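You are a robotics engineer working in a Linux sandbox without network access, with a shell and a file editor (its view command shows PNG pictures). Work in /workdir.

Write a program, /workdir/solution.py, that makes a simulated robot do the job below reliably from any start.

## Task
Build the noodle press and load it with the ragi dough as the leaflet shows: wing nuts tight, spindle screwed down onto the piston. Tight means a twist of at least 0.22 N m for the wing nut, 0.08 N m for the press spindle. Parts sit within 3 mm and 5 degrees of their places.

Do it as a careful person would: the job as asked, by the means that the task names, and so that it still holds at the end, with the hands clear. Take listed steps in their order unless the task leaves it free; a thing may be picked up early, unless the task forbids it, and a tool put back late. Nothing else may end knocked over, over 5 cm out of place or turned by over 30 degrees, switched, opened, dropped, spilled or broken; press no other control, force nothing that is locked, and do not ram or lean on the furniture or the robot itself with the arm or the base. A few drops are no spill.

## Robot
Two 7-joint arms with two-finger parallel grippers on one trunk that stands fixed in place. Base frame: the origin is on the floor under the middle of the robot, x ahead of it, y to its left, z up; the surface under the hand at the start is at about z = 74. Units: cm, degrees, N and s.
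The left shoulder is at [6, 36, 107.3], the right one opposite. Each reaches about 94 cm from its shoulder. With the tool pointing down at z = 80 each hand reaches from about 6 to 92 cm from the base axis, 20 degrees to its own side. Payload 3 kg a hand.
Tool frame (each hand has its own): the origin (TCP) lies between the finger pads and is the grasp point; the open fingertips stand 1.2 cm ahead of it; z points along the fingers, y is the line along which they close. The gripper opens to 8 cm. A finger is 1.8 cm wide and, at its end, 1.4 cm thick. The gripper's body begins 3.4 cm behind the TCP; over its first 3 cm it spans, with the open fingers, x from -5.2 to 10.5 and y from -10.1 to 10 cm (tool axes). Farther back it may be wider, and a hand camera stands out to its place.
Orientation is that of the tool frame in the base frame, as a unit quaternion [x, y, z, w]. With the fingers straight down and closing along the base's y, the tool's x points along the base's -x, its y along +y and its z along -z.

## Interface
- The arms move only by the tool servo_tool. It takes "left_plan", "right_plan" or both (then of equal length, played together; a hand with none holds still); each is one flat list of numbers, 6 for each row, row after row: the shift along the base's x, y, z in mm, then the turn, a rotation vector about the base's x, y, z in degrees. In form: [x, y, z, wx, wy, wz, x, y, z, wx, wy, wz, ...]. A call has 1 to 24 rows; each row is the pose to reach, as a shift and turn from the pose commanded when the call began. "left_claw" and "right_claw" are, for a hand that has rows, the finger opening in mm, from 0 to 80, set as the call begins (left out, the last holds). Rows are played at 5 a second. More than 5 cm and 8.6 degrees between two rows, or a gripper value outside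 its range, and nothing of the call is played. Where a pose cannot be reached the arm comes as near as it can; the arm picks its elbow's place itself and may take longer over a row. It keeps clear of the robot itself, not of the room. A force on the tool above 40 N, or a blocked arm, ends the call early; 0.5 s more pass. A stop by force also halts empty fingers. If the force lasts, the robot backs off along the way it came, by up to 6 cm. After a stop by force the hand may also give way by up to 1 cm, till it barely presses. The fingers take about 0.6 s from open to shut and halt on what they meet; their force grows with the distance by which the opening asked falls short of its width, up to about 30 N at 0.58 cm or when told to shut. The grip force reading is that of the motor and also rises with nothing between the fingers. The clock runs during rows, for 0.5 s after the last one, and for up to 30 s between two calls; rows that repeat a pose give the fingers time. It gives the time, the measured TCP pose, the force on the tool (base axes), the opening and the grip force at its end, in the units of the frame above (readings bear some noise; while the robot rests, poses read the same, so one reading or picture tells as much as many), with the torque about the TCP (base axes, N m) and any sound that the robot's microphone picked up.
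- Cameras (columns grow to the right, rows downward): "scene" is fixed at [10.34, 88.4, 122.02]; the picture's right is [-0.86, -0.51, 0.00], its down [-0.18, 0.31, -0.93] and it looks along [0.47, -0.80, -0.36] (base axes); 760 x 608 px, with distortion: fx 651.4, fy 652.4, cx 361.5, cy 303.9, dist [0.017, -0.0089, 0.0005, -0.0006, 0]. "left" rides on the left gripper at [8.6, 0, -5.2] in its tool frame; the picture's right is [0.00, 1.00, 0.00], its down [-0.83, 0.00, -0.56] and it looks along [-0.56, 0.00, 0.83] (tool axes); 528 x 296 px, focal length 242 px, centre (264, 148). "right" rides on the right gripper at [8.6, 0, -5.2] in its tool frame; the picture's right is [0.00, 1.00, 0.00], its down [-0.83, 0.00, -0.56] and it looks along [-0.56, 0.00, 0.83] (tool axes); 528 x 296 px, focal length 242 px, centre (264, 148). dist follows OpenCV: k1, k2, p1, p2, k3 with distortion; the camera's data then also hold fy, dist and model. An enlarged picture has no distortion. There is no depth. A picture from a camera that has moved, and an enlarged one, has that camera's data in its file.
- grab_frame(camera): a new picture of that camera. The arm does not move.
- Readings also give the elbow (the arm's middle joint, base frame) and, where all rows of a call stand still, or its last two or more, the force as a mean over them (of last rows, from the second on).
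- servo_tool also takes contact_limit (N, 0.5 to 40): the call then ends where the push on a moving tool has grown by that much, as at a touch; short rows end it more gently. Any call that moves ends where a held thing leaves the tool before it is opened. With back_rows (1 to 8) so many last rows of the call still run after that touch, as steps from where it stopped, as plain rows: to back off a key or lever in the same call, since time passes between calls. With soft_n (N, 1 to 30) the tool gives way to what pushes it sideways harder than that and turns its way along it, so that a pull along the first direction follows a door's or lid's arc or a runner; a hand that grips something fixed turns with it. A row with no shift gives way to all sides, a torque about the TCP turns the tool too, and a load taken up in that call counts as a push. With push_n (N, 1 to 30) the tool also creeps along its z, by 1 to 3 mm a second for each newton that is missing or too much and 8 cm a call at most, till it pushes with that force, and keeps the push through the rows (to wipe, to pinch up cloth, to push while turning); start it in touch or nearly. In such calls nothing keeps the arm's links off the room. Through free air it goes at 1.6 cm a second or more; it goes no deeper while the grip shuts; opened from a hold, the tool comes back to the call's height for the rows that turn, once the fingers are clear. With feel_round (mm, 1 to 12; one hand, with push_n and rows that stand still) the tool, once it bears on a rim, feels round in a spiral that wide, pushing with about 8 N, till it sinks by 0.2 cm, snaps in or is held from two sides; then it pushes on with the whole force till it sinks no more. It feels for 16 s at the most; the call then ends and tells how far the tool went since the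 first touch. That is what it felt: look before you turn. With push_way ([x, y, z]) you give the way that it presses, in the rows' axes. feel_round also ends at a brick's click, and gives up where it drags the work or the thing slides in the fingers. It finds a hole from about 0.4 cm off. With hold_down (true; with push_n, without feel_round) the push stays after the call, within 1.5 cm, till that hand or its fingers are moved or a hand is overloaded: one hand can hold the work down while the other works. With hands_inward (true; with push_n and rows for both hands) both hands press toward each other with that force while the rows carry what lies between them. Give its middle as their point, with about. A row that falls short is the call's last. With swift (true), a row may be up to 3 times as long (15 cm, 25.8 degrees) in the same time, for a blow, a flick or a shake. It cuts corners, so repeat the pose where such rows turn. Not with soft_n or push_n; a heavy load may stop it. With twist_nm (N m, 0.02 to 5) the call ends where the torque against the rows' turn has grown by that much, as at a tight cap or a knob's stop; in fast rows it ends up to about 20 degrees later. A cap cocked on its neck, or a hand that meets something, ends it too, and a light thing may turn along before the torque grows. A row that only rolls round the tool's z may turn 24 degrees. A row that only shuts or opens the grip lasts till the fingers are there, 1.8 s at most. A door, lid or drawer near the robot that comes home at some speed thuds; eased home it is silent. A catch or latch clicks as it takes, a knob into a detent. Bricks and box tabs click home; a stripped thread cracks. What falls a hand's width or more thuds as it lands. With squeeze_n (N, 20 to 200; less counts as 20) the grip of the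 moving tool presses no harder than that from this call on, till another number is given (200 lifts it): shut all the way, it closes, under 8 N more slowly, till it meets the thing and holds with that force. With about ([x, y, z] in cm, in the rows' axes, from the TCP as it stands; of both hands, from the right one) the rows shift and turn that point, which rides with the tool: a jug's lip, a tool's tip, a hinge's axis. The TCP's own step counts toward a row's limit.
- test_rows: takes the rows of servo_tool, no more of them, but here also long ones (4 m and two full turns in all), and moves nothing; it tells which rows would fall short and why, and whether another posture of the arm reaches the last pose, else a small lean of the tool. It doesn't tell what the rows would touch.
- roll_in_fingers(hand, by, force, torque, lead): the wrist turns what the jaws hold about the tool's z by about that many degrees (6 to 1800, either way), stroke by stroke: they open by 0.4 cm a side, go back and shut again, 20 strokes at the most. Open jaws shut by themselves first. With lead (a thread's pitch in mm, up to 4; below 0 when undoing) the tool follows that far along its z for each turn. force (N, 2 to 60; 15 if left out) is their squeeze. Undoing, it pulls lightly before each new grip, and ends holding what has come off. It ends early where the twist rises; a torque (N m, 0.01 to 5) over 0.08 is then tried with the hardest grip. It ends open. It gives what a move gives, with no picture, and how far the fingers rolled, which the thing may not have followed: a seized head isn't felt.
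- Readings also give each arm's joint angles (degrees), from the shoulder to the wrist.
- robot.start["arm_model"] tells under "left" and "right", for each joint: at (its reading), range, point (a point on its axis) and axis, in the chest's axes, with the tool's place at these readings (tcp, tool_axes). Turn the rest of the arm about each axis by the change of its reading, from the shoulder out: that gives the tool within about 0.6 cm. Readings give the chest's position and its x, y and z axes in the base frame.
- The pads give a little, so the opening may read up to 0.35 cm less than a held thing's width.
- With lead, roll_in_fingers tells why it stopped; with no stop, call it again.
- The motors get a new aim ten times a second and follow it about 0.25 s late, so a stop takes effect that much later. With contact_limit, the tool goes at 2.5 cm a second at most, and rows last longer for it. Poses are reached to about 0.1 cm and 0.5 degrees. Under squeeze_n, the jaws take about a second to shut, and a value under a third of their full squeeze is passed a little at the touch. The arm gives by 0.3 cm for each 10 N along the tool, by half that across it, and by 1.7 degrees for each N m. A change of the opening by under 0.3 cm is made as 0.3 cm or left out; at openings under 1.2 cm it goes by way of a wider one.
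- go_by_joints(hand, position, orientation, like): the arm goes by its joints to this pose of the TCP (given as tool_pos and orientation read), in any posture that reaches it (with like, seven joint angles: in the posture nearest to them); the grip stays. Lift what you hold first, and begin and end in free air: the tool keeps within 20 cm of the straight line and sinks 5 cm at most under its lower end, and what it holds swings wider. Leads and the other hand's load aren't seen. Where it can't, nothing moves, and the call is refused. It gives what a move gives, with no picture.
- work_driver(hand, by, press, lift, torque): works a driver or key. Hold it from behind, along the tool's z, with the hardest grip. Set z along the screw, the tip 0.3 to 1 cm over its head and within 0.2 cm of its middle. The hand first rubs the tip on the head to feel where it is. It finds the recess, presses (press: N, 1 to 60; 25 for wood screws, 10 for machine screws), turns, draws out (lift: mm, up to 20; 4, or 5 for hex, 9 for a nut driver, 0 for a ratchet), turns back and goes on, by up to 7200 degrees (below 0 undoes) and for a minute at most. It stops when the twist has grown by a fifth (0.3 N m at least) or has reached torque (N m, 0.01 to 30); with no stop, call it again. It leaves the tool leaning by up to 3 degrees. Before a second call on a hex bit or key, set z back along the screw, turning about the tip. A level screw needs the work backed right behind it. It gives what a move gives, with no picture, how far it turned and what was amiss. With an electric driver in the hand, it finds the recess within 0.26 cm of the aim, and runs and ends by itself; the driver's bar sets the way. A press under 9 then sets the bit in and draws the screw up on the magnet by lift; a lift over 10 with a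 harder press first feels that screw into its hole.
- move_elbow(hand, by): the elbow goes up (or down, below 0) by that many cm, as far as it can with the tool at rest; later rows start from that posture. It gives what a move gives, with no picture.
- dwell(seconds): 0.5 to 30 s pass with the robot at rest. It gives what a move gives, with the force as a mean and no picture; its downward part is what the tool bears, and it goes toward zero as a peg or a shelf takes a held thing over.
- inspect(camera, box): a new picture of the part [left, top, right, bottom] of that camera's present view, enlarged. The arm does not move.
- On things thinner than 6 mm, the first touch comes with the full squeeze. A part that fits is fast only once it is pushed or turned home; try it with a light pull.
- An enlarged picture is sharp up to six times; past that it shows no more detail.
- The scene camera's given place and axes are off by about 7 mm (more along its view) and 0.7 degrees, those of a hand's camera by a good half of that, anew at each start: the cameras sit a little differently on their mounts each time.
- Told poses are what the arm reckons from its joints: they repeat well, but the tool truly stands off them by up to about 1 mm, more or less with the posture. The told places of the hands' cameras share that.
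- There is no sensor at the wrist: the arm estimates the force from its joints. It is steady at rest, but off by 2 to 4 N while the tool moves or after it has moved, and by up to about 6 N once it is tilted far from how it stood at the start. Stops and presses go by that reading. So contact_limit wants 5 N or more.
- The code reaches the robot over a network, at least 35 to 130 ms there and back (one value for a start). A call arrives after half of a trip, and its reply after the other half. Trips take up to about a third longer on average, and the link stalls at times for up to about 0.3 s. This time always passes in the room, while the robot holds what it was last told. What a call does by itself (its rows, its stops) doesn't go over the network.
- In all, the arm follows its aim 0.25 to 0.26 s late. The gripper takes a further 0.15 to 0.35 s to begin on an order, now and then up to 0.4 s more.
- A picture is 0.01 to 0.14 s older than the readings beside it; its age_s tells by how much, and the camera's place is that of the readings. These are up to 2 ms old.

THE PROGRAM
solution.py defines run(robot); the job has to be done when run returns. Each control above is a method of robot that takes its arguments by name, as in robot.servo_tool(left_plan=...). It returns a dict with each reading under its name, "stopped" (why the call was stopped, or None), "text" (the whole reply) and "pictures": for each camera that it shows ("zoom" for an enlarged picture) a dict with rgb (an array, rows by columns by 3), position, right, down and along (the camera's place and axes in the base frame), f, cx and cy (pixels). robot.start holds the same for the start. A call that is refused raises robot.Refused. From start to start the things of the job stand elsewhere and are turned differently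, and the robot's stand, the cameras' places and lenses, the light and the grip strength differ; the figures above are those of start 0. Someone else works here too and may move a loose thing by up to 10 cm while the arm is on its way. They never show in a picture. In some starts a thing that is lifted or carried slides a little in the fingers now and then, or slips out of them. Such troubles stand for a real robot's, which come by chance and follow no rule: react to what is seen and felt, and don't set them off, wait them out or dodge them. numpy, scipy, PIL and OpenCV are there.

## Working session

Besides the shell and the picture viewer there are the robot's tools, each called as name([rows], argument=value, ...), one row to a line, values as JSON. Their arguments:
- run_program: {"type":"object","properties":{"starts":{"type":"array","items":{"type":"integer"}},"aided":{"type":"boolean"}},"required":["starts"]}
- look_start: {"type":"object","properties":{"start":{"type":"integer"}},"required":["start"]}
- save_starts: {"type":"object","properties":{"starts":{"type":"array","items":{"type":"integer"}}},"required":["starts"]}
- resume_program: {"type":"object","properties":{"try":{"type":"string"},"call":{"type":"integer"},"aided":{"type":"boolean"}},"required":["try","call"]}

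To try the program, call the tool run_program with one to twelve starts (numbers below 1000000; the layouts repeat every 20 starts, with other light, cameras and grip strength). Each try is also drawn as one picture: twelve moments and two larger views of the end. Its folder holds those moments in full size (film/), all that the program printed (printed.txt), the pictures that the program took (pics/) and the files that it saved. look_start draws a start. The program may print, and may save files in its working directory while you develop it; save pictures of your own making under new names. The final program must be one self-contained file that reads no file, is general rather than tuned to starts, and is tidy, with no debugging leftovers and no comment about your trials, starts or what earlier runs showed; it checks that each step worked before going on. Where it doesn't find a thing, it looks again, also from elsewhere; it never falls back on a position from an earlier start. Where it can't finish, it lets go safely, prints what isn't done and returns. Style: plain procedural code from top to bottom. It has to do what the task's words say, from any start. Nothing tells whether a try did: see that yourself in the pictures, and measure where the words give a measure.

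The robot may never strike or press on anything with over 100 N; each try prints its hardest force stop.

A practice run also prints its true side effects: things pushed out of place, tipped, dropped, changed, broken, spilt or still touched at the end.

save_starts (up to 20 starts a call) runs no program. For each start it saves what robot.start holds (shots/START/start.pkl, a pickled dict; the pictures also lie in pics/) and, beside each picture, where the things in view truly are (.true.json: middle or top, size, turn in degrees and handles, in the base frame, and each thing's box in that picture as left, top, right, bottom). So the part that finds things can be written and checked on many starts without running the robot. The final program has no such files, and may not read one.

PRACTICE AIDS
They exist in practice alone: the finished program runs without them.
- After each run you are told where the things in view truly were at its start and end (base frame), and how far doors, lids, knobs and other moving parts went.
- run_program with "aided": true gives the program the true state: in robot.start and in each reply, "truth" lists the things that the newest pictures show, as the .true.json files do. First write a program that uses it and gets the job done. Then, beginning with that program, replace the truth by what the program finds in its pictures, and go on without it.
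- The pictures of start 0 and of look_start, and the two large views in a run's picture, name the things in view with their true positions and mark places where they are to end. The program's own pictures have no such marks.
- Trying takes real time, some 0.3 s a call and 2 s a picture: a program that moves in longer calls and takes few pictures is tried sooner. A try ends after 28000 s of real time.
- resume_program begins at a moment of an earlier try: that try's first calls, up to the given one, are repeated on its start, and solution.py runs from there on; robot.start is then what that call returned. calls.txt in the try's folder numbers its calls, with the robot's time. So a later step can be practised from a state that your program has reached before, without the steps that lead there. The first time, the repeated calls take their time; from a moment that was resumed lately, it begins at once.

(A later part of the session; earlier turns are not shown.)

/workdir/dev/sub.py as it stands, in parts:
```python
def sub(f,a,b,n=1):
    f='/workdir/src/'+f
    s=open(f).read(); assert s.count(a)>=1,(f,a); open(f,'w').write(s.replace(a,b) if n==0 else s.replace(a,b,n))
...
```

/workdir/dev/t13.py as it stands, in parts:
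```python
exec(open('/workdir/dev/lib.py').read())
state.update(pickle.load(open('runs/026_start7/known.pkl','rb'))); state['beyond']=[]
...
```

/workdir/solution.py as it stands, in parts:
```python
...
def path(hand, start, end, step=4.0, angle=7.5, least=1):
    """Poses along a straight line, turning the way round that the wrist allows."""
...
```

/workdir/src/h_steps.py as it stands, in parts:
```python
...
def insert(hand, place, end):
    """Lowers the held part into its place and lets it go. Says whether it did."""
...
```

```bash
cd /workdir && sed -n 1890,2013p solution.py
```

```text
    for _ in range(int(3 * length / pitch) + 4):
        if wrist_turn(hand, aim(hand)) < -60:
            idle = grip_anew(hand, kind, np.mean(axes, 0))
        before, angle, left = tool(hand)[:2, 3], wrist_turn(hand, aim(hand)) + 90, aim(hand)[2, 3] - lowest
        stopped = roll(hand, angle, min(pitch * angle / 360, left), 15 if left > 2 * pitch else 9, twist_nm=wanted + 0.1)
        axes += [before, tool(hand)[:2, 3]]
        tight = bool(stopped) and tighten(hand, kind, idle)
        if tight:
            break
    home = tight and tool(hand)[2, 3] < expected + 0.4 + pitch
    let_go(hand, opening, 5)
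    return home


# ---------------------------------------------------------------- the job

def shows_dough(picture, seat, blockers):
    """Whether the barrel's inside is dark and dull like the dough. The bare die is bright and mirrors the yellow brass."""
    points = apply(seat @ shift(z=3), [(x, y, 0) for radius in (0.4, 0.7, 1.0, 1.3) for x, y in circle(radius)])
    pixels = project(picture, points[in_view(picture, points, blockers)])[0]
    if len(pixels) < 15:
        return False
    red, green, blue = np.median(sample(picture["smooth"], pixels[None])[0], axis=0)
    return green - blue < 0.22 + 0.55 * (red - green) and green < np.median(picture["smooth"][..., 1])


def seen_in_place(hand, kind, place):
    """Whether a part of this kind shows in its place, from where the hand is or from a few other sides."""
    base = the("base")["pose"]
    seat = base @ place
    around = [(POSTS, base), *(item for item in standing()[1:] if item[0] is BARREL_WALL or kind not in FILLING)]
    more = views_of(middle_of(kind, seat), 26, ((0, 3), (50, 25), (-50, 25)))
    for picture in chain([close_up(hand, kind, seat)], more):
        starts = [seat, slid([picture], SHAPES[kind], seat, 0.5)] if kind == "dough" else [seat]
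        pose, share = max((fit([picture], SHAPES[kind], start, [0.15, 0.15, 0.1, 1, 1, 3], 0.35, blockers=around)
                           for start in starts), key=share_of)
        there = share > (0.8 if kind == "die" else 0.55) and not differs(pose, seat, 0.65 if kind == "dough" else 0.45, 5)
        if there and (kind != "dough" or shows_dough(picture, seat, around)):
            return True
    return False


def seated(hand, kind, place):
    """Whether a part of this kind is seen to sit in its place, even if the press has shifted."""
    if seen_in_place(hand, kind, place):
        return True
    look_for_press()
    return seen_in_place(state["working"], kind, place)


def loose_parts(kind):
    return [thing for thing in state["things"] if thing["kind"] == kind and "place" not in thing]


def possible_moves(kind, seat):
    """Loose parts of a kind, each with a way to take it and whether that way ends at the seat. The best come first."""
    loose = sorted(loose_parts(kind), key=lambda thing: -distance(thing["pose"], seat))
    for thing in loose:
        if thing["pose"][2, 2] > 0.985:
            yield thing, route(kind, thing["pose"], seat, cloud_of(apart_from(thing))), True
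    for thing in loose:
        yield thing, relay(thing, seat), False


def next_move(kind, seat):
    """The best of the possible moves that the arm can really make, or None."""
    for _ in range(20):
        best = next((item for item in possible_moves(kind, seat) if item[1]), None)
        if best is None or confirmed(*best[1][:3]):
            return best
    return None


def install(kind, place):
    """Gets one part of this kind into its place in the press. Says whether it did."""
    for _ in range(12):
        seat = the("base")["pose"] @ place
        best = next_move(kind, seat)
        if best is None:
            if any(map(draw_out, loose_parts(kind))) or any(map(found_elsewhere, loose_parts(kind))):
                continue
            return False
        thing, (hand, start, end, width), direct = best
        picked = pick(hand, thing, start, width)
        if picked and not direct and set_down(hand, end):
            continue
        if picked and direct and kind in THREADS:
            if start_thread(hand, place):
                thing.update(pose=the("base")["pose"] @ place, place=place)
                return screw_home(hand, place)
        elif picked and direct and insert(hand, place, end):
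            thing["pose"] = the("base")["pose"] @ place
        if state["held"]:
            put_back(hand)
            look_for_press()
        at_seat = kind not in THREADS and distance(thing["pose"], the("base")["pose"] @ place) < 3
        if at_seat and seated(state["working"], kind, place):
            thing.update(pose=the("base")["pose"] @ place, place=place)
            return True
        if not look_for(thing):
            return False
    return False


def withdraw():
    """Sets down what is still held and takes both hands clear."""
    if state["held"]:
        put_back(state["working"])
    for hand in HANDS:
        park(hand)


def run(robot):
    state.update(robot=robot, reading=robot.start, lens=robot.start["pictures"], table=74.0, things=[], aim={}, beyond=[],
                 working=None, held=None, mount={hand: np.eye(4) for hand in HANDS})
    left = list(STEPS)
    try:
        if get_to_know():
            while left and install(*left[0]):
                left.pop(0)
    except robot.Refused as refusal:
        print("The robot refused a call:", refusal)
    withdraw()
    print("Not done: " + ", ".join(kind for kind, _ in left) if left else "The press is built and loaded.")
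```

```bash
cd /workdir && python - <<'E'
import sys
sys.path.insert(0,'/workdir/dev')
from sub import *
sub('h_steps.py','''"""Whether the barrel's inside is dark and dull like the dough. The bare die is bright and mirrors the yellow brass."""''','''"""Whether the barrel's inside is dark and dull like the dough. The bare die is bright and mirrors the brass."""''')
E
./final.sh; awk 'length>122' solution.py; cp solution.py /tmp/final_6.py; rm -rf /tmp/src_081; cp -r src /tmp/src_081; grep -n "def insert" -A48 solution.py; grep -n "def travel" -A30 solution.py
```

```text
unused ['WING', 'filled', 'run']
1794:def insert(hand, place, end):
1795-    """Lowers the held part into its place and lets it go. Says whether it did."""
1796-    kind = state["held"]["kind"]
1797-    for _ in range(3):
1798-        goal = line_up(hand, place, end)
1799-        if goal is None:
1800-            return False
1801-        if thread_down(hand, raised(shift(z=0.05) @ goal, LOWEST.get(kind, 0)), goal[2, 3] + ENTRY[kind] - place[2, 3]):
1802-            if kind in FILLING:
1803-                centre_in_mouth(hand)
1804-            if kind == "head plate":
1805-                rock_down(hand, goal)
1806-            let_go(hand, state["width"] + 1, state["table"] + ROD_TOP + 5 - tool(hand)[2, 3])
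1807-            return True
1808-    return False
1809-
1810-
1811-# ---------------------------------------------------------------- screwing parts in
1812-
1813-# For threaded parts: the pitch, the twist to reach in N m, and how wide and how high the fingers
1814-# go to get past the handle.
1815-THREADS = {"wing nut": (0.125, 0.45, 5.4, 0.0), "spindle": (0.5, 0.3, 3.8, 2.2)}
1816-
1817-
1818-def twist(hand):
1819-    return state["reading"][hand + "_wrist_torque"][2]
1820-
1821-
1822-def roll(hand, angle, sink, step, **options):
1823-    """Turns the tool clockwise about its own axis while it sinks. Gives why it was stopped, or None."""
1824-    start, count = aim(hand), int(np.ceil(abs(angle) / step))
1825-    poses = [shift(z=-sink * t) @ start @ turn(z=angle * t) for t in np.arange(1, count + 1) / count]
1826-    return play(hand, poses, **options)
1827-
1828-
1829-def start_thread(hand, place):
1830-    """Turns the held part onto its thread until it holds against a light pull. Says whether it did."""
1831-    kind = state["held"]["kind"]
1832-    grip = grips(kind)[0][0]
1833-    place = place @ turn(z=120 - wrist_turn(hand, the("base")["pose"] @ place @ grip))
1834-    for _ in range(4):
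1835-        goal = line_up(hand, place, the("base")["pose"] @ place @ grip)
1836-        if goal is None:
1837-            return False
1838-        entry = shift(z=ENTRY[kind] - place[2, 3]) @ goal
1839-        lower(hand, shift(z=-0.4) @ entry, 0.1, (6, 8))
1840-        move(hand, shift(z=tool(hand)[2, 3] - 0.06 - goal[2, 3]) @ goal)
1841-        for _ in range(2):
1842-            roll(hand, 120, THREADS[kind][0] / 3, 8, twist_nm=0.6)
967:def travel(hand, target, opening=None, load=None):
968-    """Goes up, across and down to a pose. Gives why it stopped, or None."""
969-    approach(hand, target)
970-    state["cloud"] = cloud_of([thing for thing in state["things"] if thing is not state["held"]])
971-    poses = high_way(hand, target) if load is None else low_way(hand, target, load)
972-    stopped = move(hand, *poses, step=4.2 if load is None else 3.0, opening=opening)
973-    if stopped in (None, "out of reach"):
974-        stopped = move(hand, target, step=3.0)
975-    if not stopped and differs(tool(hand), target, 0.25, 2):
976-        state["aim"][hand] = None
977-        stopped = move(hand, target)
978-    return stopped
979-
980-
981-def set_fingers(hand, opening):
982-    """Opens or shuts the fingers, and goes on with it if a stop has halted them."""
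983-    for _ in range(3):
984-        if not play(hand, [aim(hand)] * 3, opening):
985-            break
986-
987-
988-def photograph(hand, point=None, size=None):
989-    """A picture from a hand's camera: all of its view, or enlarged to this size round a point."""
990-    if point is None:
991-        raw = command("grab_frame", camera=hand)["pictures"][hand]
992-    else:
993-        lens = state["lens"][hand]
994-        local = apply(inverse(tool(hand) @ CAMERA @ state["mount"][hand]), point)
995-        whole = np.array(lens["rgb"].shape[1::-1])
996-        half = whole / 2 * np.clip(size * lens["f"] / max(local[2], 1) / whole[1], 1 / 6, 1)
997-        middle = np.clip([lens["cx"], lens["cy"]] + lens["f"] * local[:2] / max(local[2], 1), half, whole - half)
```

run_program(starts=[224,225,226,227,228,229,230,231,232,233,234,235])

```text
start 224: the program ran to its end; ended at 1460 s after 996 calls; force stops 0; side effects: none; picture: runs/081_start224/film.png
truly, at the start (base frame, cm): press base middle [48.0, 25.0, 82.0], turned -90.0 degrees; steel noodle dish middle [31.1, 40.6, 75.2], turned 25.0 degrees; barrel cradle middle [54.7, 43.6, 75.8], turned -84.0 degrees; head plate middle [58.4, 61.8, 75.0], turned -173.0 degrees; press barrel middle [58.3, -0.7, 77.0], turned -36.0 degrees; noodle die middle [29.7, -4.9, 74.6], turned -76.0 degrees; ragi dough middle [31.7, 6.5, 75.9], turned -91.0 degrees; brass piston middle [32.2, 24.2, 75.6], turned 50.0 degrees; black press leg middle [51.3, -17.0, 76.7], turned -45.0 degrees; steel press sleeve middle [48.3, 3.3, 77.1], turned -16.0 degrees; black press leg middle [43.2, -2.1, 76.7], turned 57.0 degrees; steel press sleeve middle [40.5, 8.4, 77.1], turned -57.0 degrees; black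 press leg middle [55.9, -12.5, 76.7], turned -178.0 degrees; steel press sleeve middle [37.3, -16.4, 77.1], turned 48.0 degrees; wing nut middle [52.1, 10.9, 74.9], turned -21.0 degrees; wing nut middle [49.1, -4.7, 74.9], turned -67.0 degrees
truly, at the end (base frame, cm): press base middle [48.0, 25.0, 82.0], turned -90.0 degrees; steel noodle dish middle [48.0, 24.9, 77.0], turned -5.0 degrees; barrel cradle middle [47.2, 26.5, 81.7], turned 30.0 degrees; head plate middle [47.2, 23.6, 89.3], turned 150.0 degrees; press barrel middle [48.1, 25.0, 83.9], turned 6.0 degrees; brass piston middle [48.1, 24.9, 86.1], turned 65.0 degrees; black press leg middle [54.8, 25.0, 78.5], turned 32.0 degrees; steel press sleeve middle [44.6, 30.9, 85.2], turned 12.0 degrees; black press leg middle [44.6, 19.1, 78.5], turned 67.0 degrees; steel press sleeve middle [44.6, 19.1, 85.2], turned -46.0 degrees; black press leg middle [44.6, 30.9, 78.5], turned -149.0 degrees; steel press sleeve middle [54.8, 25.0, 85.2], turned 94.0 degrees; wing nut middle [44.6, 19.1, 90.1], turned -21.0 degrees; wing nut middle [44.6, 30.9, 90.1], turned -178.0 degrees; wing nut middle [54.8, 25.0, 90.1], turned 180.0 degrees; press spindle middle [48.0, 25.0, 92.1], turned -119.0 degrees
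The press is built and loaded.

start 225: the program ran to its end; ended at 1699 s after 1157 calls; force stops 0; side effects: none; picture: runs/081_start225/film.png
truly, at the start (base frame, cm): press base middle [47.2, 9.7, 82.0], turned -91.0 degrees; steel noodle dish middle [30.8, 12.7, 75.2], turned -167.0 degrees; barrel cradle middle [52.6, 30.1, 75.8], turned -79.0 degrees; head plate middle [57.3, 52.4, 75.0], turned 55.0 degrees; press barrel middle [53.6, -28.5, 77.0], turned 9.0 degrees; noodle die middle [32.3, -0.3, 74.6], turned -22.0 degrees; ragi dough middle [38.6, -15.2, 75.9], turned -63.0 degrees; brass piston middle [44.0, -27.9, 75.6], turned 72.0 degrees; black press leg middle [57.1, -17.2, 76.7], turned 172.0 degrees; steel press sleeve middle [61.0, 10.0, 77.1], turned 44.0 degrees; black press leg middle [64.6, -24.9, 76.7], turned 165.0 degrees; steel press sleeve middle [60.5, -3.9, 77.1], turned 126.0 degrees; black press leg middle [58.1, -12.2, 76.7], turned -70.0 degrees; steel press sleeve middle [53.8, -4.9, 77.1], turned 145.0 degrees; wing nut middle [30.1, -27.6, 74.9], turned 66.0 degrees; wing nut middle [60.9, 15.6, 74.9], turned -113.0 degrees
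truly, at the end (base frame, cm): press base middle [47.2, 9.7, 82.0], turned -91.0 degrees; steel noodle dish middle [47.2, 9.7, 77.0], turned -154.0 degrees; barrel cradle middle [48.9, 9.6, 81.7], turned -91.0 degrees; head plate middle [46.4, 11.2, 89.3], turned 29.0 degrees; press barrel middle [47.1, 9.6, 83.9], turned 56.0 degrees; brass piston middle [47.2, 9.6, 86.1], turned 104.0 degrees; black press leg middle [43.9, 15.6, 78.5], turned -158.0 degrees; steel press sleeve middle [43.7, 3.8, 85.2], turned 27.0 degrees; black press leg middle [54.0, 9.6, 78.5], turned -157.0 degrees; steel press sleeve middle [54.0, 9.6, 85.2], turned 142.0 degrees; black press leg middle [43.7, 3.8, 78.5], turned -50.0 degrees; steel press sleeve middle [43.9, 15.6, 85.2], turned 150.0 degrees; wing nut middle [54.0, 9.6, 90.2], turned -7.0 degrees; wing nut middle [43.7, 3.8, 90.2], turned 157.0 degrees; wing nut middle [43.9, 15.6, 90.1], turned 162.0 degrees; press spindle middle [47.2, 9.7, 92.1], turned 42.0 degrees
The press is built and loaded.

start 226: the program ran to its end; ended at 1561 s after 1032 calls; force stops 0; side effects: none; picture: runs/081_start226/film.png
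truly, at the start (base frame, cm): press base middle [46.5, 19.6, 82.0], turned -90.0 degrees; steel noodle dish middle [35.2, 35.6, 75.2], turned -86.0 degrees; barrel cradle middle [52.3, 43.5, 75.8], turned -82.0 degrees; head plate middle [49.9, 64.7, 75.0], turned 69.0 degrees; press barrel middle [46.3, 1.0, 77.0], turned 97.0 degrees; noodle die middle [57.8, -3.0, 74.6], turned -134.0 degrees; ragi dough middle [32.5, 3.0, 75.9], turned -96.0 degrees; brass piston middle [73.7, -1.5, 75.6], turned 6.0 degrees; black press leg middle [47.5, -8.5, 76.7], turned 54.0 degrees; steel press sleeve middle [51.6, 32.9, 77.1], turned 8.0 degrees; black press leg middle [64.2, 9.2, 76.7], turned 175.0 degrees; steel press sleeve middle [30.9, -14.9, 77.1], turned 100.0 degrees; black press leg middle [29.4, -7.8, 76.7], turned -158.0 degrees; steel press sleeve middle [63.5, 4.3, 77.1], turned -37.0 degrees; wing nut middle [50.9, -21.8, 74.9], turned 174.0 degrees; wing nut middle [39.9, -9.3, 74.9], turned -133.0 degrees
truly, at the end (base frame, cm): press base middle [46.5, 19.6, 82.0], turned -90.0 degrees; steel noodle dish middle [46.6, 19.6, 77.0], turned -131.0 degrees; barrel cradle middle [48.2, 19.6, 81.7], turned -90.0 degrees; head plate middle [45.6, 21.1, 89.3], turned 30.0 degrees; press barrel middle [46.6, 19.6, 83.9], turned 114.0 degrees; brass piston middle [46.5, 19.6, 86.1], turned -26.0 degrees; black press leg middle [43.2, 25.5, 78.5], turned 85.0 degrees; steel press sleeve middle [43.1, 13.8, 85.2], turned 56.0 degrees; black press leg middle [43.2, 13.8, 78.5], turned 112.0 degrees; steel press sleeve middle [53.4, 19.6, 85.2], turned 145.0 degrees; black press leg middle [53.4, 19.6, 78.5], turned -111.0 degrees; steel press sleeve middle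 [43.2, 25.5, 85.2], turned -31.0 degrees; wing nut middle [53.3, 19.6, 90.2], turned 177.0 degrees; wing nut middle [43.1, 25.5, 90.2], turned -178.0 degrees; wing nut middle [43.1, 13.7, 90.2], turned -20.0 degrees; press spindle middle [46.5, 19.6, 92.1], turned 53.0 degrees
The press is built and loaded.

start 227: the program ran to its end; ended at 2359 s after 1539 calls; force stops 0; side effects: none; picture: runs/081_start227/film.png
truly, at the start (base frame, cm): press base middle [65.6, 15.7, 82.0], turned -91.0 degrees; steel noodle dish middle [47.3, 29.6, 75.2], turned 160.0 degrees; barrel cradle middle [72.5, 33.6, 75.8], turned -89.0 degrees; head plate middle [80.0, 53.3, 75.0], turned -100.0 degrees; press barrel middle [72.1, -12.6, 77.0], turned -139.0 degrees; noodle die middle [52.1, -22.8, 74.6], turned 100.0 degrees; ragi dough middle [49.8, -2.7, 75.9], turned -77.0 degrees; brass piston middle [69.8, -0.5, 75.6], turned -20.0 degrees; black press leg middle [43.2, 6.9, 76.7], turned -44.0 degrees; steel press sleeve middle [79.3, 13.8, 77.1], turned 37.0 degrees; black press leg middle [61.8, -24.6, 76.7], turned -165.0 degrees; steel press sleeve middle [78.9, -21.9, 77.1], turned -62.0 degrees; black press leg middle [61.6, -3.4, 76.7], turned 56.0 degrees; steel press sleeve middle [79.7, 3.2, 77.1], turned -42.0 degrees; wing nut middle [51.7, 18.8, 74.9], turned 47.0 degrees; wing nut middle [58.8, -10.2, 74.9], turned 175.0 degrees
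truly, at the end (base frame, cm): press base middle [65.6, 15.7, 82.0], turned -91.0 degrees; steel noodle dish middle [65.5, 15.7, 77.0], turned 141.0 degrees; barrel cradle middle [67.3, 15.7, 81.7], turned -91.0 degrees; head plate middle [67.3, 15.8, 89.3], turned -91.0 degrees; press barrel middle [65.5, 15.7, 83.9], turned -60.0 degrees; brass piston middle [65.5, 15.7, 86.1], turned -10.0 degrees; black press leg middle [72.5, 15.7, 78.5], turned -17.0 degrees; steel press sleeve middle [72.4, 15.6, 85.2], turned -7.0 degrees; black press leg middle [62.1, 9.9, 78.5], turned -135.0 degrees; steel press sleeve middle [62.3, 21.7, 85.2], turned -23.0 degrees; black press leg middle [62.3, 21.7, 78.5], turned 94.0 degrees; steel press sleeve middle [62.2, 9.9, 85.2], turned -139.0 degrees; wing nut middle [62.1, 9.9, 90.2], turned 175.0 degrees; wing nut middle [72.4, 15.6, 90.1], turned 171.0 degrees; wing nut middle [62.3, 21.7, 90.1], turned 0.0 degrees; press spindle middle [75.0, 50.0, 74.9], turned -77.0 degrees
Not done: spindle

start 228: the program ran to its end; ended at 1622 s after 1065 calls; force stops 0; side effects: none; picture: runs/081_start228/film.png
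truly, at the start (base frame, cm): press base middle [67.3, 14.2, 82.0], turned 179.0 degrees; steel noodle dish middle [47.9, 31.2, 75.2], turned 93.0 degrees; barrel cradle middle [69.0, 38.0, 75.8], turned -78.0 degrees; head plate middle [55.0, 61.5, 75.0], turned 12.0 degrees; press barrel middle [80.2, -24.1, 77.0], turned 164.0 degrees; noodle die middle [74.4, -6.0, 74.6], turned -141.0 degrees; ragi dough middle [48.5, -5.0, 75.9], turned -90.0 degrees; brass piston middle [43.8, 6.0, 75.6], turned -26.0 degrees; black press leg middle [50.8, -24.1, 76.7], turned -115.0 degrees; steel press sleeve middle [51.7, 15.3, 77.1], turned 112.0 degrees; black press leg middle [83.2, -11.1, 76.7], turned 99.0 degrees; steel press sleeve middle [64.7, -17.5, 77.1], turned 64.0 degrees; black press leg middle [49.0, -15.0, 76.7], turned -119.0 degrees; steel press sleeve middle [63.1, -3.0, 77.1], turned -50.0 degrees; wing nut middle [60.8, -11.1, 74.9], turned 17.0 degrees; wing nut middle [46.2, 13.7, 74.9], turned -60.0 degrees
truly, at the end (base frame, cm): press base middle [67.2, 14.3, 82.0], turned 178.0 degrees; steel noodle dish middle [67.3, 14.3, 77.0], turned 64.0 degrees; barrel cradle middle [68.7, 15.1, 81.7], turned -62.0 degrees; head plate middle [68.7, 15.2, 89.3], turned -62.0 degrees; press barrel middle [67.2, 14.4, 83.9], turned -151.0 degrees; brass piston middle [67.3, 14.4, 86.1], turned -29.0 degrees; black press leg middle [73.2, 17.5, 78.5], turned -78.0 degrees; steel press sleeve middle [67.0, 7.5, 85.2], turned 116.0 degrees; black press leg middle [66.9, 7.4, 78.5], turned 122.0 degrees; steel press sleeve middle [61.4, 17.9, 85.2], turned 80.0 degrees; black press leg middle [61.5, 18.0, 78.5], turned -91.0 degrees; steel press sleeve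 middle [73.2, 17.5, 85.2], turned -7.0 degrees; wing nut middle [61.4, 17.9, 90.1], turned 175.0 degrees; wing nut middle [67.0, 7.5, 90.1], turned 165.0 degrees; wing nut middle [73.2, 17.5, 90.1], turned 178.0 degrees; press spindle middle [67.2, 14.4, 92.1], turned 56.0 degrees
The press is built and loaded.

start 229: the program ran to its end; ended at 1547 s after 1070 calls; force stops 0; side effects: none; picture: runs/081_start229/film.png
truly, at the start (base frame, cm): press base middle [46.1, 7.4, 82.0], turned -100.0 degrees; steel noodle dish middle [32.5, 26.5, 75.2], turned 148.0 degrees; barrel cradle middle [52.2, 27.1, 75.8], turned -86.0 degrees; head plate middle [52.5, 56.3, 75.0], turned 72.0 degrees; press barrel middle [44.7, -8.8, 77.0], turned -169.0 degrees; noodle die middle [39.0, -23.8, 74.6], turned 137.0 degrees; ragi dough middle [33.4, -8.7, 75.9], turned -91.0 degrees; brass piston middle [31.2, -19.0, 75.6], turned 73.0 degrees; black press leg middle [56.3, -13.3, 76.7], turned -149.0 degrees; steel press sleeve middle [64.5, 20.3, 77.1], turned -117.0 degrees; black press leg middle [52.8, -31.1, 76.7], turned 127.0 degrees; steel press sleeve middle [48.8, -36.2, 77.1], turned -6.0 degrees; black press leg middle [63.9, -5.0, 76.7], turned -107.0 degrees; steel press sleeve middle [59.1, 5.0, 77.1], turned -21.0 degrees; wing nut middle [29.5, -30.1, 74.9], turned -91.0 degrees; wing nut middle [48.9, -21.9, 74.9], turned -72.0 degrees
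truly, at the end (base frame, cm): press base middle [46.1, 7.4, 82.0], turned -100.0 degrees; steel noodle dish middle [46.1, 7.4, 77.0], turned 93.0 degrees; barrel cradle middle [47.7, 7.0, 81.7], turned -100.0 degrees; head plate middle [45.5, 9.0, 89.3], turned 19.0 degrees; press barrel middle [46.1, 7.3, 83.9], turned -161.0 degrees; brass piston middle [46.1, 7.3, 86.1], turned 80.0 degrees; black press leg middle [43.7, 13.7, 78.5], turned -118.0 degrees; steel press sleeve middle [43.7, 13.8, 85.2], turned -132.0 degrees; black press leg middle [52.7, 6.1, 78.5], turned 143.0 degrees; steel press sleeve middle [52.8, 6.2, 85.2], turned 24.0 degrees; black press leg middle [41.7, 2.2, 78.5], turned -111.0 degrees; steel press sleeve middle [41.6, 2.2, 85.2], turned 5.0 degrees; wing nut middle [52.7, 6.2, 90.2], turned -107.0 degrees; wing nut middle [43.7, 13.8, 90.1], turned 118.0 degrees; wing nut middle [41.7, 2.2, 90.1], turned -35.0 degrees; press spindle middle [46.0, 7.4, 92.1], turned 40.0 degrees
The press is built and loaded.

start 230: the program ran to its end; ended at 1496 s after 988 calls; force stops 0; side effects: none; picture: runs/081_start230/film.png
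truly, at the start (base frame, cm): press base middle [61.1, 4.9, 82.0], turned -90.0 degrees; steel noodle dish middle [42.3, 16.1, 75.2], turned 77.0 degrees; barrel cradle middle [65.2, 24.0, 75.8], turned -98.0 degrees; head plate middle [65.6, 43.1, 75.0], turned -21.0 degrees; press barrel middle [64.7, -21.0, 77.0], turned 64.0 degrees; noodle die middle [47.4, -5.0, 74.6], turned 99.0 degrees; ragi dough middle [44.0, -20.4, 75.9], turned -93.0 degrees; brass piston middle [53.2, -16.7, 75.6], turned -126.0 degrees; black press leg middle [70.1, -12.7, 76.7], turned 179.0 degrees; steel press sleeve middle [73.4, 6.5, 77.1], turned 31.0 degrees; black press leg middle [55.7, -10.6, 76.7], turned 175.0 degrees; steel press sleeve middle [64.4, -14.0, 77.1], turned 137.0 degrees; black press leg middle [45.7, 2.2, 76.7], turned -86.0 degrees; steel press sleeve middle [51.8, -28.4, 77.1], turned 138.0 degrees; wing nut middle [78.9, -26.9, 74.9], turned -58.0 degrees; wing nut middle [58.1, -33.8, 74.9], turned 60.0 degrees
truly, at the end (base frame, cm): press base middle [61.1, 4.8, 82.0], turned -90.0 degrees; steel noodle dish middle [61.1, 4.8, 77.0], turned 106.0 degrees; barrel cradle middle [62.8, 4.9, 81.7], turned -89.0 degrees; head plate middle [62.8, 4.9, 89.3], turned -90.0 degrees; press barrel middle [61.1, 4.8, 83.9], turned 80.0 degrees; brass piston middle [61.1, 4.8, 86.1], turned -113.0 degrees; black press leg middle [57.6, 10.7, 78.5], turned -163.0 degrees; steel press sleeve middle [57.8, -1.1, 85.2], turned 24.0 degrees; black press leg middle [57.7, -1.0, 78.5], turned 173.0 degrees; steel press sleeve middle [57.7, 10.7, 85.2], turned 169.0 degrees; black press leg middle [67.9, 4.9, 78.5], turned -80.0 degrees; steel press sleeve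 middle [67.9, 4.8, 85.2], turned 152.0 degrees; wing nut middle [57.7, 10.7, 90.2], turned -30.0 degrees; wing nut middle [67.9, 4.9, 90.1], turned 164.0 degrees; wing nut middle [57.7, -1.1, 90.1], turned 141.0 degrees; press spindle middle [61.1, 4.9, 92.1], turned 46.0 degrees
The press is built and loaded.

start 231: the program ran to its end; ended at 1664 s after 1110 calls; force stops 0; side effects: none; picture: runs/081_start231/film.png
truly, at the start (base frame, cm): press base middle [63.0, 25.0, 82.0], turned -90.0 degrees; steel noodle dish middle [44.9, 20.7, 75.2], turned 39.0 degrees; barrel cradle middle [72.2, 43.9, 75.8], turned -99.0 degrees; head plate middle [74.3, 61.3, 75.0], turned 4.0 degrees; press barrel middle [62.9, -18.5, 77.0], turned -113.0 degrees; noodle die middle [60.0, -6.4, 74.6], turned 125.0 degrees; ragi dough middle [49.1, 4.4, 75.9], turned -96.0 degrees; brass piston middle [52.1, -4.8, 75.6], turned -78.0 degrees; black press leg middle [76.2, 21.2, 76.7], turned 104.0 degrees; steel press sleeve middle [47.2, -11.3, 77.1], turned -72.0 degrees; black press leg middle [64.8, 11.6, 76.7], turned -20.0 degrees; steel press sleeve middle [84.0, 1.1, 77.1], turned 145.0 degrees; black press leg middle [77.9, 14.8, 76.7], turned -84.0 degrees; steel press sleeve middle [73.5, -4.9, 77.1], turned -53.0 degrees; wing nut middle [81.3, 26.7, 74.9], turned -137.0 degrees; wing nut middle [70.2, 6.3, 74.9], turned -129.0 degrees
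truly, at the end (base frame, cm): press base middle [63.0, 25.0, 82.0], turned -91.0 degrees; steel noodle dish middle [63.1, 24.9, 77.0], turned -18.0 degrees; barrel cradle middle [64.8, 25.1, 81.7], turned -91.0 degrees; head plate middle [62.2, 26.5, 89.3], turned 29.0 degrees; press barrel middle [63.0, 25.2, 83.9], turned -56.0 degrees; brass piston middle [63.0, 25.2, 86.1], turned -15.0 degrees; black press leg middle [59.4, 19.2, 78.5], turned 79.0 degrees; steel press sleeve middle [69.8, 24.9, 85.2], turned -52.0 degrees; black press leg middle [69.7, 24.9, 78.5], turned -20.0 degrees; steel press sleeve middle [59.5, 19.2, 85.2], turned 153.0 degrees; black press leg middle [59.7, 31.0, 78.5], turned -56.0 degrees; steel press sleeve middle [59.8, 31.0, 85.2], turned 13.0 degrees; wing nut middle [59.5, 19.2, 90.1], turned 170.0 degrees; wing nut middle [69.8, 24.9, 90.1], turned -179.0 degrees; wing nut middle [59.7, 31.0, 90.1], turned -177.0 degrees; press spindle middle [63.0, 25.0, 92.1], turned 63.0 degrees
The press is built and loaded.

start 232: the program ran to its end; ended at 1591 s after 1051 calls; force stops 0; side effects: none; picture: runs/081_start232/film.png
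truly, at the start (base frame, cm): press base middle [47.0, 16.3, 82.0], turned 80.0 degrees; steel noodle dish middle [38.2, 35.1, 75.2], turned -28.0 degrees; barrel cradle middle [59.0, 39.5, 75.8], turned -58.0 degrees; head plate middle [62.6, 63.0, 75.0], turned 31.0 degrees; press barrel middle [50.2, -21.1, 77.0], turned -83.0 degrees; noodle die middle [70.5, -12.2, 74.6], turned 129.0 degrees; ragi dough middle [37.5, -1.6, 75.9], turned -100.0 degrees; brass piston middle [66.1, 3.6, 75.6], turned -5.0 degrees; black press leg middle [58.6, -4.3, 76.7], turned -44.0 degrees; steel press sleeve middle [46.9, 0.2, 77.1], turned 160.0 degrees; black press leg middle [55.7, 2.7, 76.7], turned 33.0 degrees; steel press sleeve middle [64.3, 22.6, 77.1], turned -126.0 degrees; black press leg middle [62.9, -15.7, 76.7], turned -63.0 degrees; steel press sleeve middle [69.0, 21.1, 77.1], turned 2.0 degrees; wing nut middle [68.8, 11.3, 74.9], turned -148.0 degrees; wing nut middle [33.1, 24.7, 74.9], turned -143.0 degrees
truly, at the end (base frame, cm): press base middle [47.0, 16.3, 82.0], turned 80.0 degrees; steel noodle dish middle [46.9, 16.2, 77.0], turned 13.0 degrees; barrel cradle middle [48.1, 17.6, 81.7], turned -40.0 degrees; head plate middle [48.1, 17.6, 89.3], turned -40.0 degrees; press barrel middle [47.0, 16.3, 83.9], turned -47.0 degrees; brass piston middle [47.0, 16.2, 86.1], turned 1.0 degrees; black press leg middle [40.3, 17.5, 78.5], turned -37.0 degrees; steel press sleeve middle [51.4, 21.5, 85.2], turned -175.0 degrees; black press leg middle [49.3, 9.9, 78.5], turned 21.0 degrees; steel press sleeve middle [49.3, 9.9, 85.2], turned -134.0 degrees; black press leg middle [51.4, 21.5, 78.5], turned -39.0 degrees; steel press sleeve middle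 [40.4, 17.5, 85.2], turned -8.0 degrees; wing nut middle [40.3, 17.5, 90.2], turned -14.0 degrees; wing nut middle [49.3, 9.9, 90.1], turned -15.0 degrees; wing nut middle [51.4, 21.5, 90.2], turned 7.0 degrees; press spindle middle [47.0, 16.3, 92.1], turned 49.0 degrees
The press is built and loaded.

start 233: the program ran to its end; ended at 1800 s after 1133 calls; force stops 0; side effects: none; picture: runs/081_start233/film.png
truly, at the start (base frame, cm): press base middle [56.3, 16.1, 82.0], turned -90.0 degrees; steel noodle dish middle [39.8, 18.9, 75.2], turned -12.0 degrees; barrel cradle middle [67.2, 36.9, 75.8], turned -94.0 degrees; head plate middle [61.3, 62.2, 75.0], turned -53.0 degrees; press barrel middle [64.6, -28.2, 77.0], turned 151.0 degrees; noodle die middle [67.1, -6.3, 74.6], turned -50.0 degrees; ragi dough middle [46.3, 0.8, 75.9], turned -98.0 degrees; brass piston middle [55.2, -20.9, 75.6], turned 154.0 degrees; black press leg middle [38.1, 7.9, 76.7], turned -106.0 degrees; steel press sleeve middle [45.8, -27.3, 77.1], turned -141.0 degrees; black press leg middle [54.4, 2.9, 76.7], turned 155.0 degrees; steel press sleeve middle [70.7, 7.2, 77.1], turned -96.0 degrees; black press leg middle [53.4, -7.3, 76.7], turned -93.0 degrees; steel press sleeve middle [72.6, -17.5, 77.1], turned -64.0 degrees; wing nut middle [62.1, 2.7, 74.9], turned 14.0 degrees; wing nut middle [66.1, -13.1, 74.9], turned -10.0 degrees
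truly, at the end (base frame, cm): press base middle [56.3, 16.1, 82.0], turned -91.0 degrees; steel noodle dish middle [56.4, 16.1, 77.0], turned 13.0 degrees; barrel cradle middle [58.0, 16.1, 81.7], turned -90.0 degrees; head plate middle [57.9, 16.1, 89.3], turned -91.0 degrees; press barrel middle [56.3, 16.2, 83.9], turned -152.0 degrees; brass piston middle [56.3, 16.2, 86.1], turned -165.0 degrees; black press leg middle [63.1, 16.0, 78.5], turned -80.0 degrees; steel press sleeve middle [63.1, 16.1, 85.2], turned -95.0 degrees; black press leg middle [52.9, 10.2, 78.5], turned 166.0 degrees; steel press sleeve middle [52.8, 10.3, 85.2], turned -105.0 degrees; black press leg middle [53.0, 22.0, 78.5], turned -70.0 degrees; steel press sleeve middle [53.0, 22.0, 85.2], turned -28.0 degrees; wing nut middle [52.8, 10.3, 90.1], turned -39.0 degrees; wing nut middle [63.1, 16.0, 90.2], turned -28.0 degrees; wing nut middle [53.0, 22.0, 90.2], turned -1.0 degrees; press spindle middle [56.2, 16.2, 92.1], turned 54.0 degrees
The press is built and loaded.

start 234: the program ran to its end; ended at 1989 s after 1289 calls; force stops 0; side effects: none; picture: runs/081_start234/film.png
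truly, at the start (base frame, cm): press base middle [59.3, 1.4, 82.0], turned -90.0 degrees; steel noodle dish middle [47.5, 19.8, 75.2], turned 10.0 degrees; barrel cradle middle [64.4, 23.4, 75.8], turned -59.0 degrees; head plate middle [64.3, 44.1, 75.0], turned -109.0 degrees; press barrel middle [70.3, -29.7, 77.0], turned -66.0 degrees; noodle die middle [49.8, -34.1, 74.6], turned 171.0 degrees; ragi dough middle [45.1, -15.3, 75.9], turned -95.0 degrees; brass piston middle [44.6, -6.1, 75.6], turned -113.0 degrees; black press leg middle [38.4, 12.7, 76.7], turned -126.0 degrees; steel press sleeve middle [64.7, -15.9, 77.1], turned -107.0 degrees; black press leg middle [48.1, -27.8, 76.7], turned -91.0 degrees; steel press sleeve middle [55.8, -16.6, 77.1], turned -15.0 degrees; black press leg middle [47.3, -23.0, 76.7], turned -134.0 degrees; steel press sleeve middle [54.1, -25.6, 77.1], turned 48.0 degrees; wing nut middle [36.3, -3.8, 74.9], turned 96.0 degrees; wing nut middle [71.5, 4.2, 74.9], turned -110.0 degrees
truly, at the end (base frame, cm): press base middle [59.3, 1.3, 82.0], turned -91.0 degrees; steel noodle dish middle [59.3, 1.3, 77.0], turned 38.0 degrees; barrel cradle middle [61.0, 1.4, 81.7], turned -91.0 degrees; head plate middle [58.4, -0.1, 89.3], turned 150.0 degrees; press barrel middle [59.4, 1.4, 83.9], turned -4.0 degrees; brass piston middle [59.4, 1.4, 86.1], turned -96.0 degrees; black press leg middle [55.9, 7.2, 78.5], turned -127.0 degrees; steel press sleeve middle [55.8, -4.4, 85.2], turned 7.0 degrees; black press leg middle [55.8, -4.5, 78.5], turned 103.0 degrees; steel press sleeve middle [66.0, 1.2, 85.2], turned -20.0 degrees; black press leg middle [66.1, 1.3, 78.5], turned -120.0 degrees; steel press sleeve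 middle [56.0, 7.3, 85.2], turned 106.0 degrees; wing nut middle [55.9, 7.3, 90.1], turned -35.0 degrees; wing nut middle [55.8, -4.5, 90.1], turned 135.0 degrees; wing nut middle [66.1, 1.3, 90.2], turned 139.0 degrees; press spindle middle [59.2, 1.4, 92.1], turned 43.0 degrees
The press is built and loaded.

start 235: the program ran to its end; ended at 1537 s after 1071 calls; force stops 0; side effects: none; picture: runs/081_start235/film.png
truly, at the start (base frame, cm): press base middle [53.4, 19.5, 82.0], turned -92.0 degrees; steel noodle dish middle [40.9, 42.6, 75.2], turned 94.0 degrees; barrel cradle middle [59.8, 38.4, 75.8], turned -86.0 degrees; head plate middle [66.7, 60.5, 75.0], turned -61.0 degrees; press barrel middle [59.7, -24.1, 77.0], turned 142.0 degrees; noodle die middle [34.6, 11.3, 74.6], turned -55.0 degrees; ragi dough middle [35.9, -0.7, 75.9], turned -82.0 degrees; brass piston middle [47.8, -6.5, 75.6], turned -1.0 degrees; black press leg middle [43.7, -14.0, 76.7], turned -171.0 degrees; steel press sleeve middle [46.7, -0.7, 77.1], turned 15.0 degrees; black press leg middle [61.7, -16.1, 76.7], turned 62.0 degrees; steel press sleeve middle [60.5, -5.0, 77.1], turned -102.0 degrees; black press leg middle [57.7, 3.0, 76.7], turned 93.0 degrees; steel press sleeve middle [40.7, 19.5, 77.1], turned -129.0 degrees; wing nut middle [37.2, -16.4, 74.9], turned 62.0 degrees; wing nut middle [35.3, 20.9, 74.9], turned -177.0 degrees
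truly, at the end (base frame, cm): press base middle [53.4, 19.6, 82.0], turned -93.0 degrees; steel noodle dish middle [53.4, 19.6, 77.0], turned 34.0 degrees; barrel cradle middle [55.1, 19.5, 81.7], turned -93.0 degrees; head plate middle [55.1, 19.6, 89.3], turned -93.0 degrees; press barrel middle [53.4, 19.6, 83.9], turned -175.0 degrees; brass piston middle [53.5, 19.6, 86.1], turned 27.0 degrees; black press leg middle [60.1, 19.3, 78.5], turned -129.0 degrees; steel press sleeve middle [50.3, 25.6, 85.2], turned 39.0 degrees; black press leg middle [50.3, 25.6, 78.5], turned 97.0 degrees; steel press sleeve middle [60.2, 19.2, 85.2], turned -79.0 degrees; black press leg middle [49.7, 13.9, 78.5], turned 97.0 degrees; steel press sleeve middle [49.7, 13.9, 85.2], turned -140.0 degrees; wing nut middle [60.2, 19.3, 90.1], turned 169.0 degrees; wing nut middle [49.7, 13.8, 90.1], turned -27.0 degrees; wing nut middle [50.3, 25.6, 90.1], turned 180.0 degrees; press spindle middle [53.4, 19.6, 92.1], turned 56.0 degrees
The press is built and loaded.
```

View /workdir/runs/081_start227/film.png

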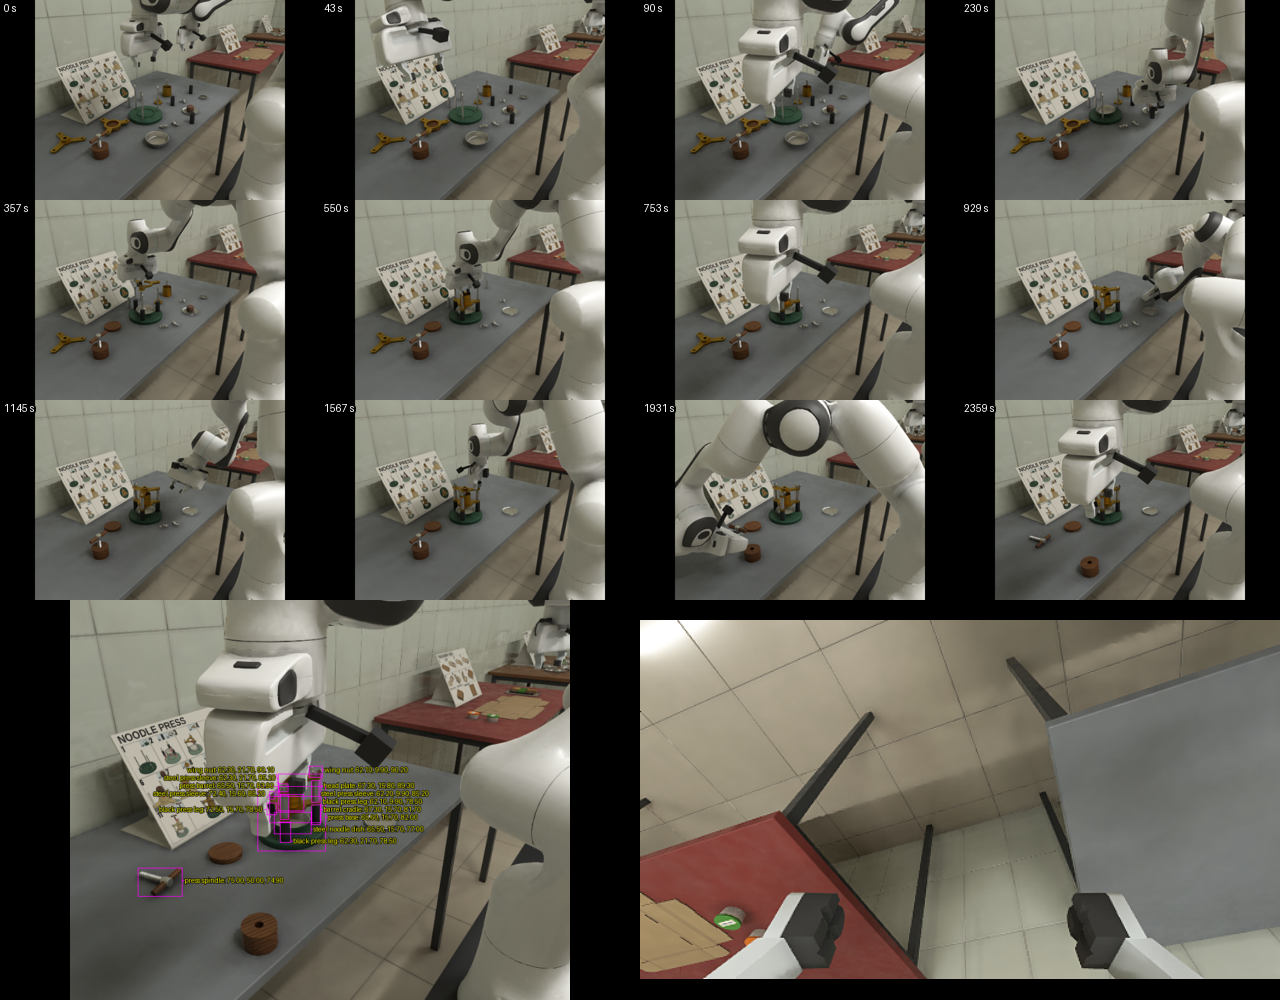

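```bash
cd /workdir; ls runs/081_start227 | head; wc -l runs/081_start227/calls.txt; head -3 runs/081_start227/calls.txt | cut -c1-300; ls runs/081_start227/pics | wc -l; cat runs/081_start227/printed.txt; cat dev/mounts.py; cat dev/x35.py
```

```text
calls.txt
film
film.png
pics
printed.txt
solution.py
1539 runs/081_start227/calls.txt
1 1.0 s servo_tool
2 3.8 s go_by_joints
3 5.0 s servo_tool
664
Not done: spindle
import re
def pics_of(run_):
    return sorted((f[:-5] for f in glob.glob(f'/workdir/runs/{run_}/pics/*_zoom.json')),key=lambda f:int(re.findall(r'(\d+)_',f.split('/')[-1])[0]))
def mounts(run_,base):
    fs=pics_of(run_)[16:34]; state['mount']={h:np.eye(4) for h in HANDS}
    groups={'right':[],'left':[]}; hand='right'; last=None
    for f in fs:
        n=int(re.findall(r'(\d+)_',f.split('/')[-1])[0]); d=json.load(open(f+'.json'))
        p=loadpic(f,'left'); c=p['told']
        mid=base[:3,3]+[0,0,8.5]; loc=apply(inverse(c),mid)
        if np.hypot(*loc[:2])>3 or not 29<loc[2]<42: continue
        if last is not None and n-last>=5 and len(groups['right'])>=3 and hand=='right' and n-last>5: hand='left'
        last=n; groups[hand].append(f)
    for hand in ('right','left'):
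        pictures=[loadpic(f,hand) for f in groups[hand]]
        for p in pictures: p['blockers']=[({"solids": fingers(8, 0.15), "middle": np.zeros(3), "radius": 9}, p['told']@inverse(CAMERA))]
        fits=[sight_base(p,base,1.8,60) for p in pictures]
        for _ in range(2):
            good=[(p,pose) for p,(pose,share) in zip(pictures,fits) if share>max(0.6,max(map(share_of,fits))-0.12)]
            b=calibrate(hand,good)
            fits=[fit([p],SHAPES['base'],b,[0.3,0.3,0.3,0.2,0.2,1],0.3) for p in pictures]
        print(hand,[f.split('/')[-1][:-5] for f in groups[hand]],desc(state['mount'][hand]),desc(b),np.round([s for _,s in fits],2))
    return b


def run(robot):
    restore(robot,'/tmp/s211.pkl'); state['reading']={**state['reading'],**robot.start}; state['aim']={}; state['working']='left'
    import json
    for h in HANDS: state['lens'][h]['f']=json.load(open(f'/workdir/runs/078_start211/pics/000_{h}.json'))['f']
    nut=loose_parts('wing nut')[0]; nut['pose']=shift(*(np.array([74,14])-nut['pose'][:2,3]))@nut['pose']
    trace('found',look_for(nut))
    trace('RESULT',install(*STEPS[15]))
    withdraw()
```

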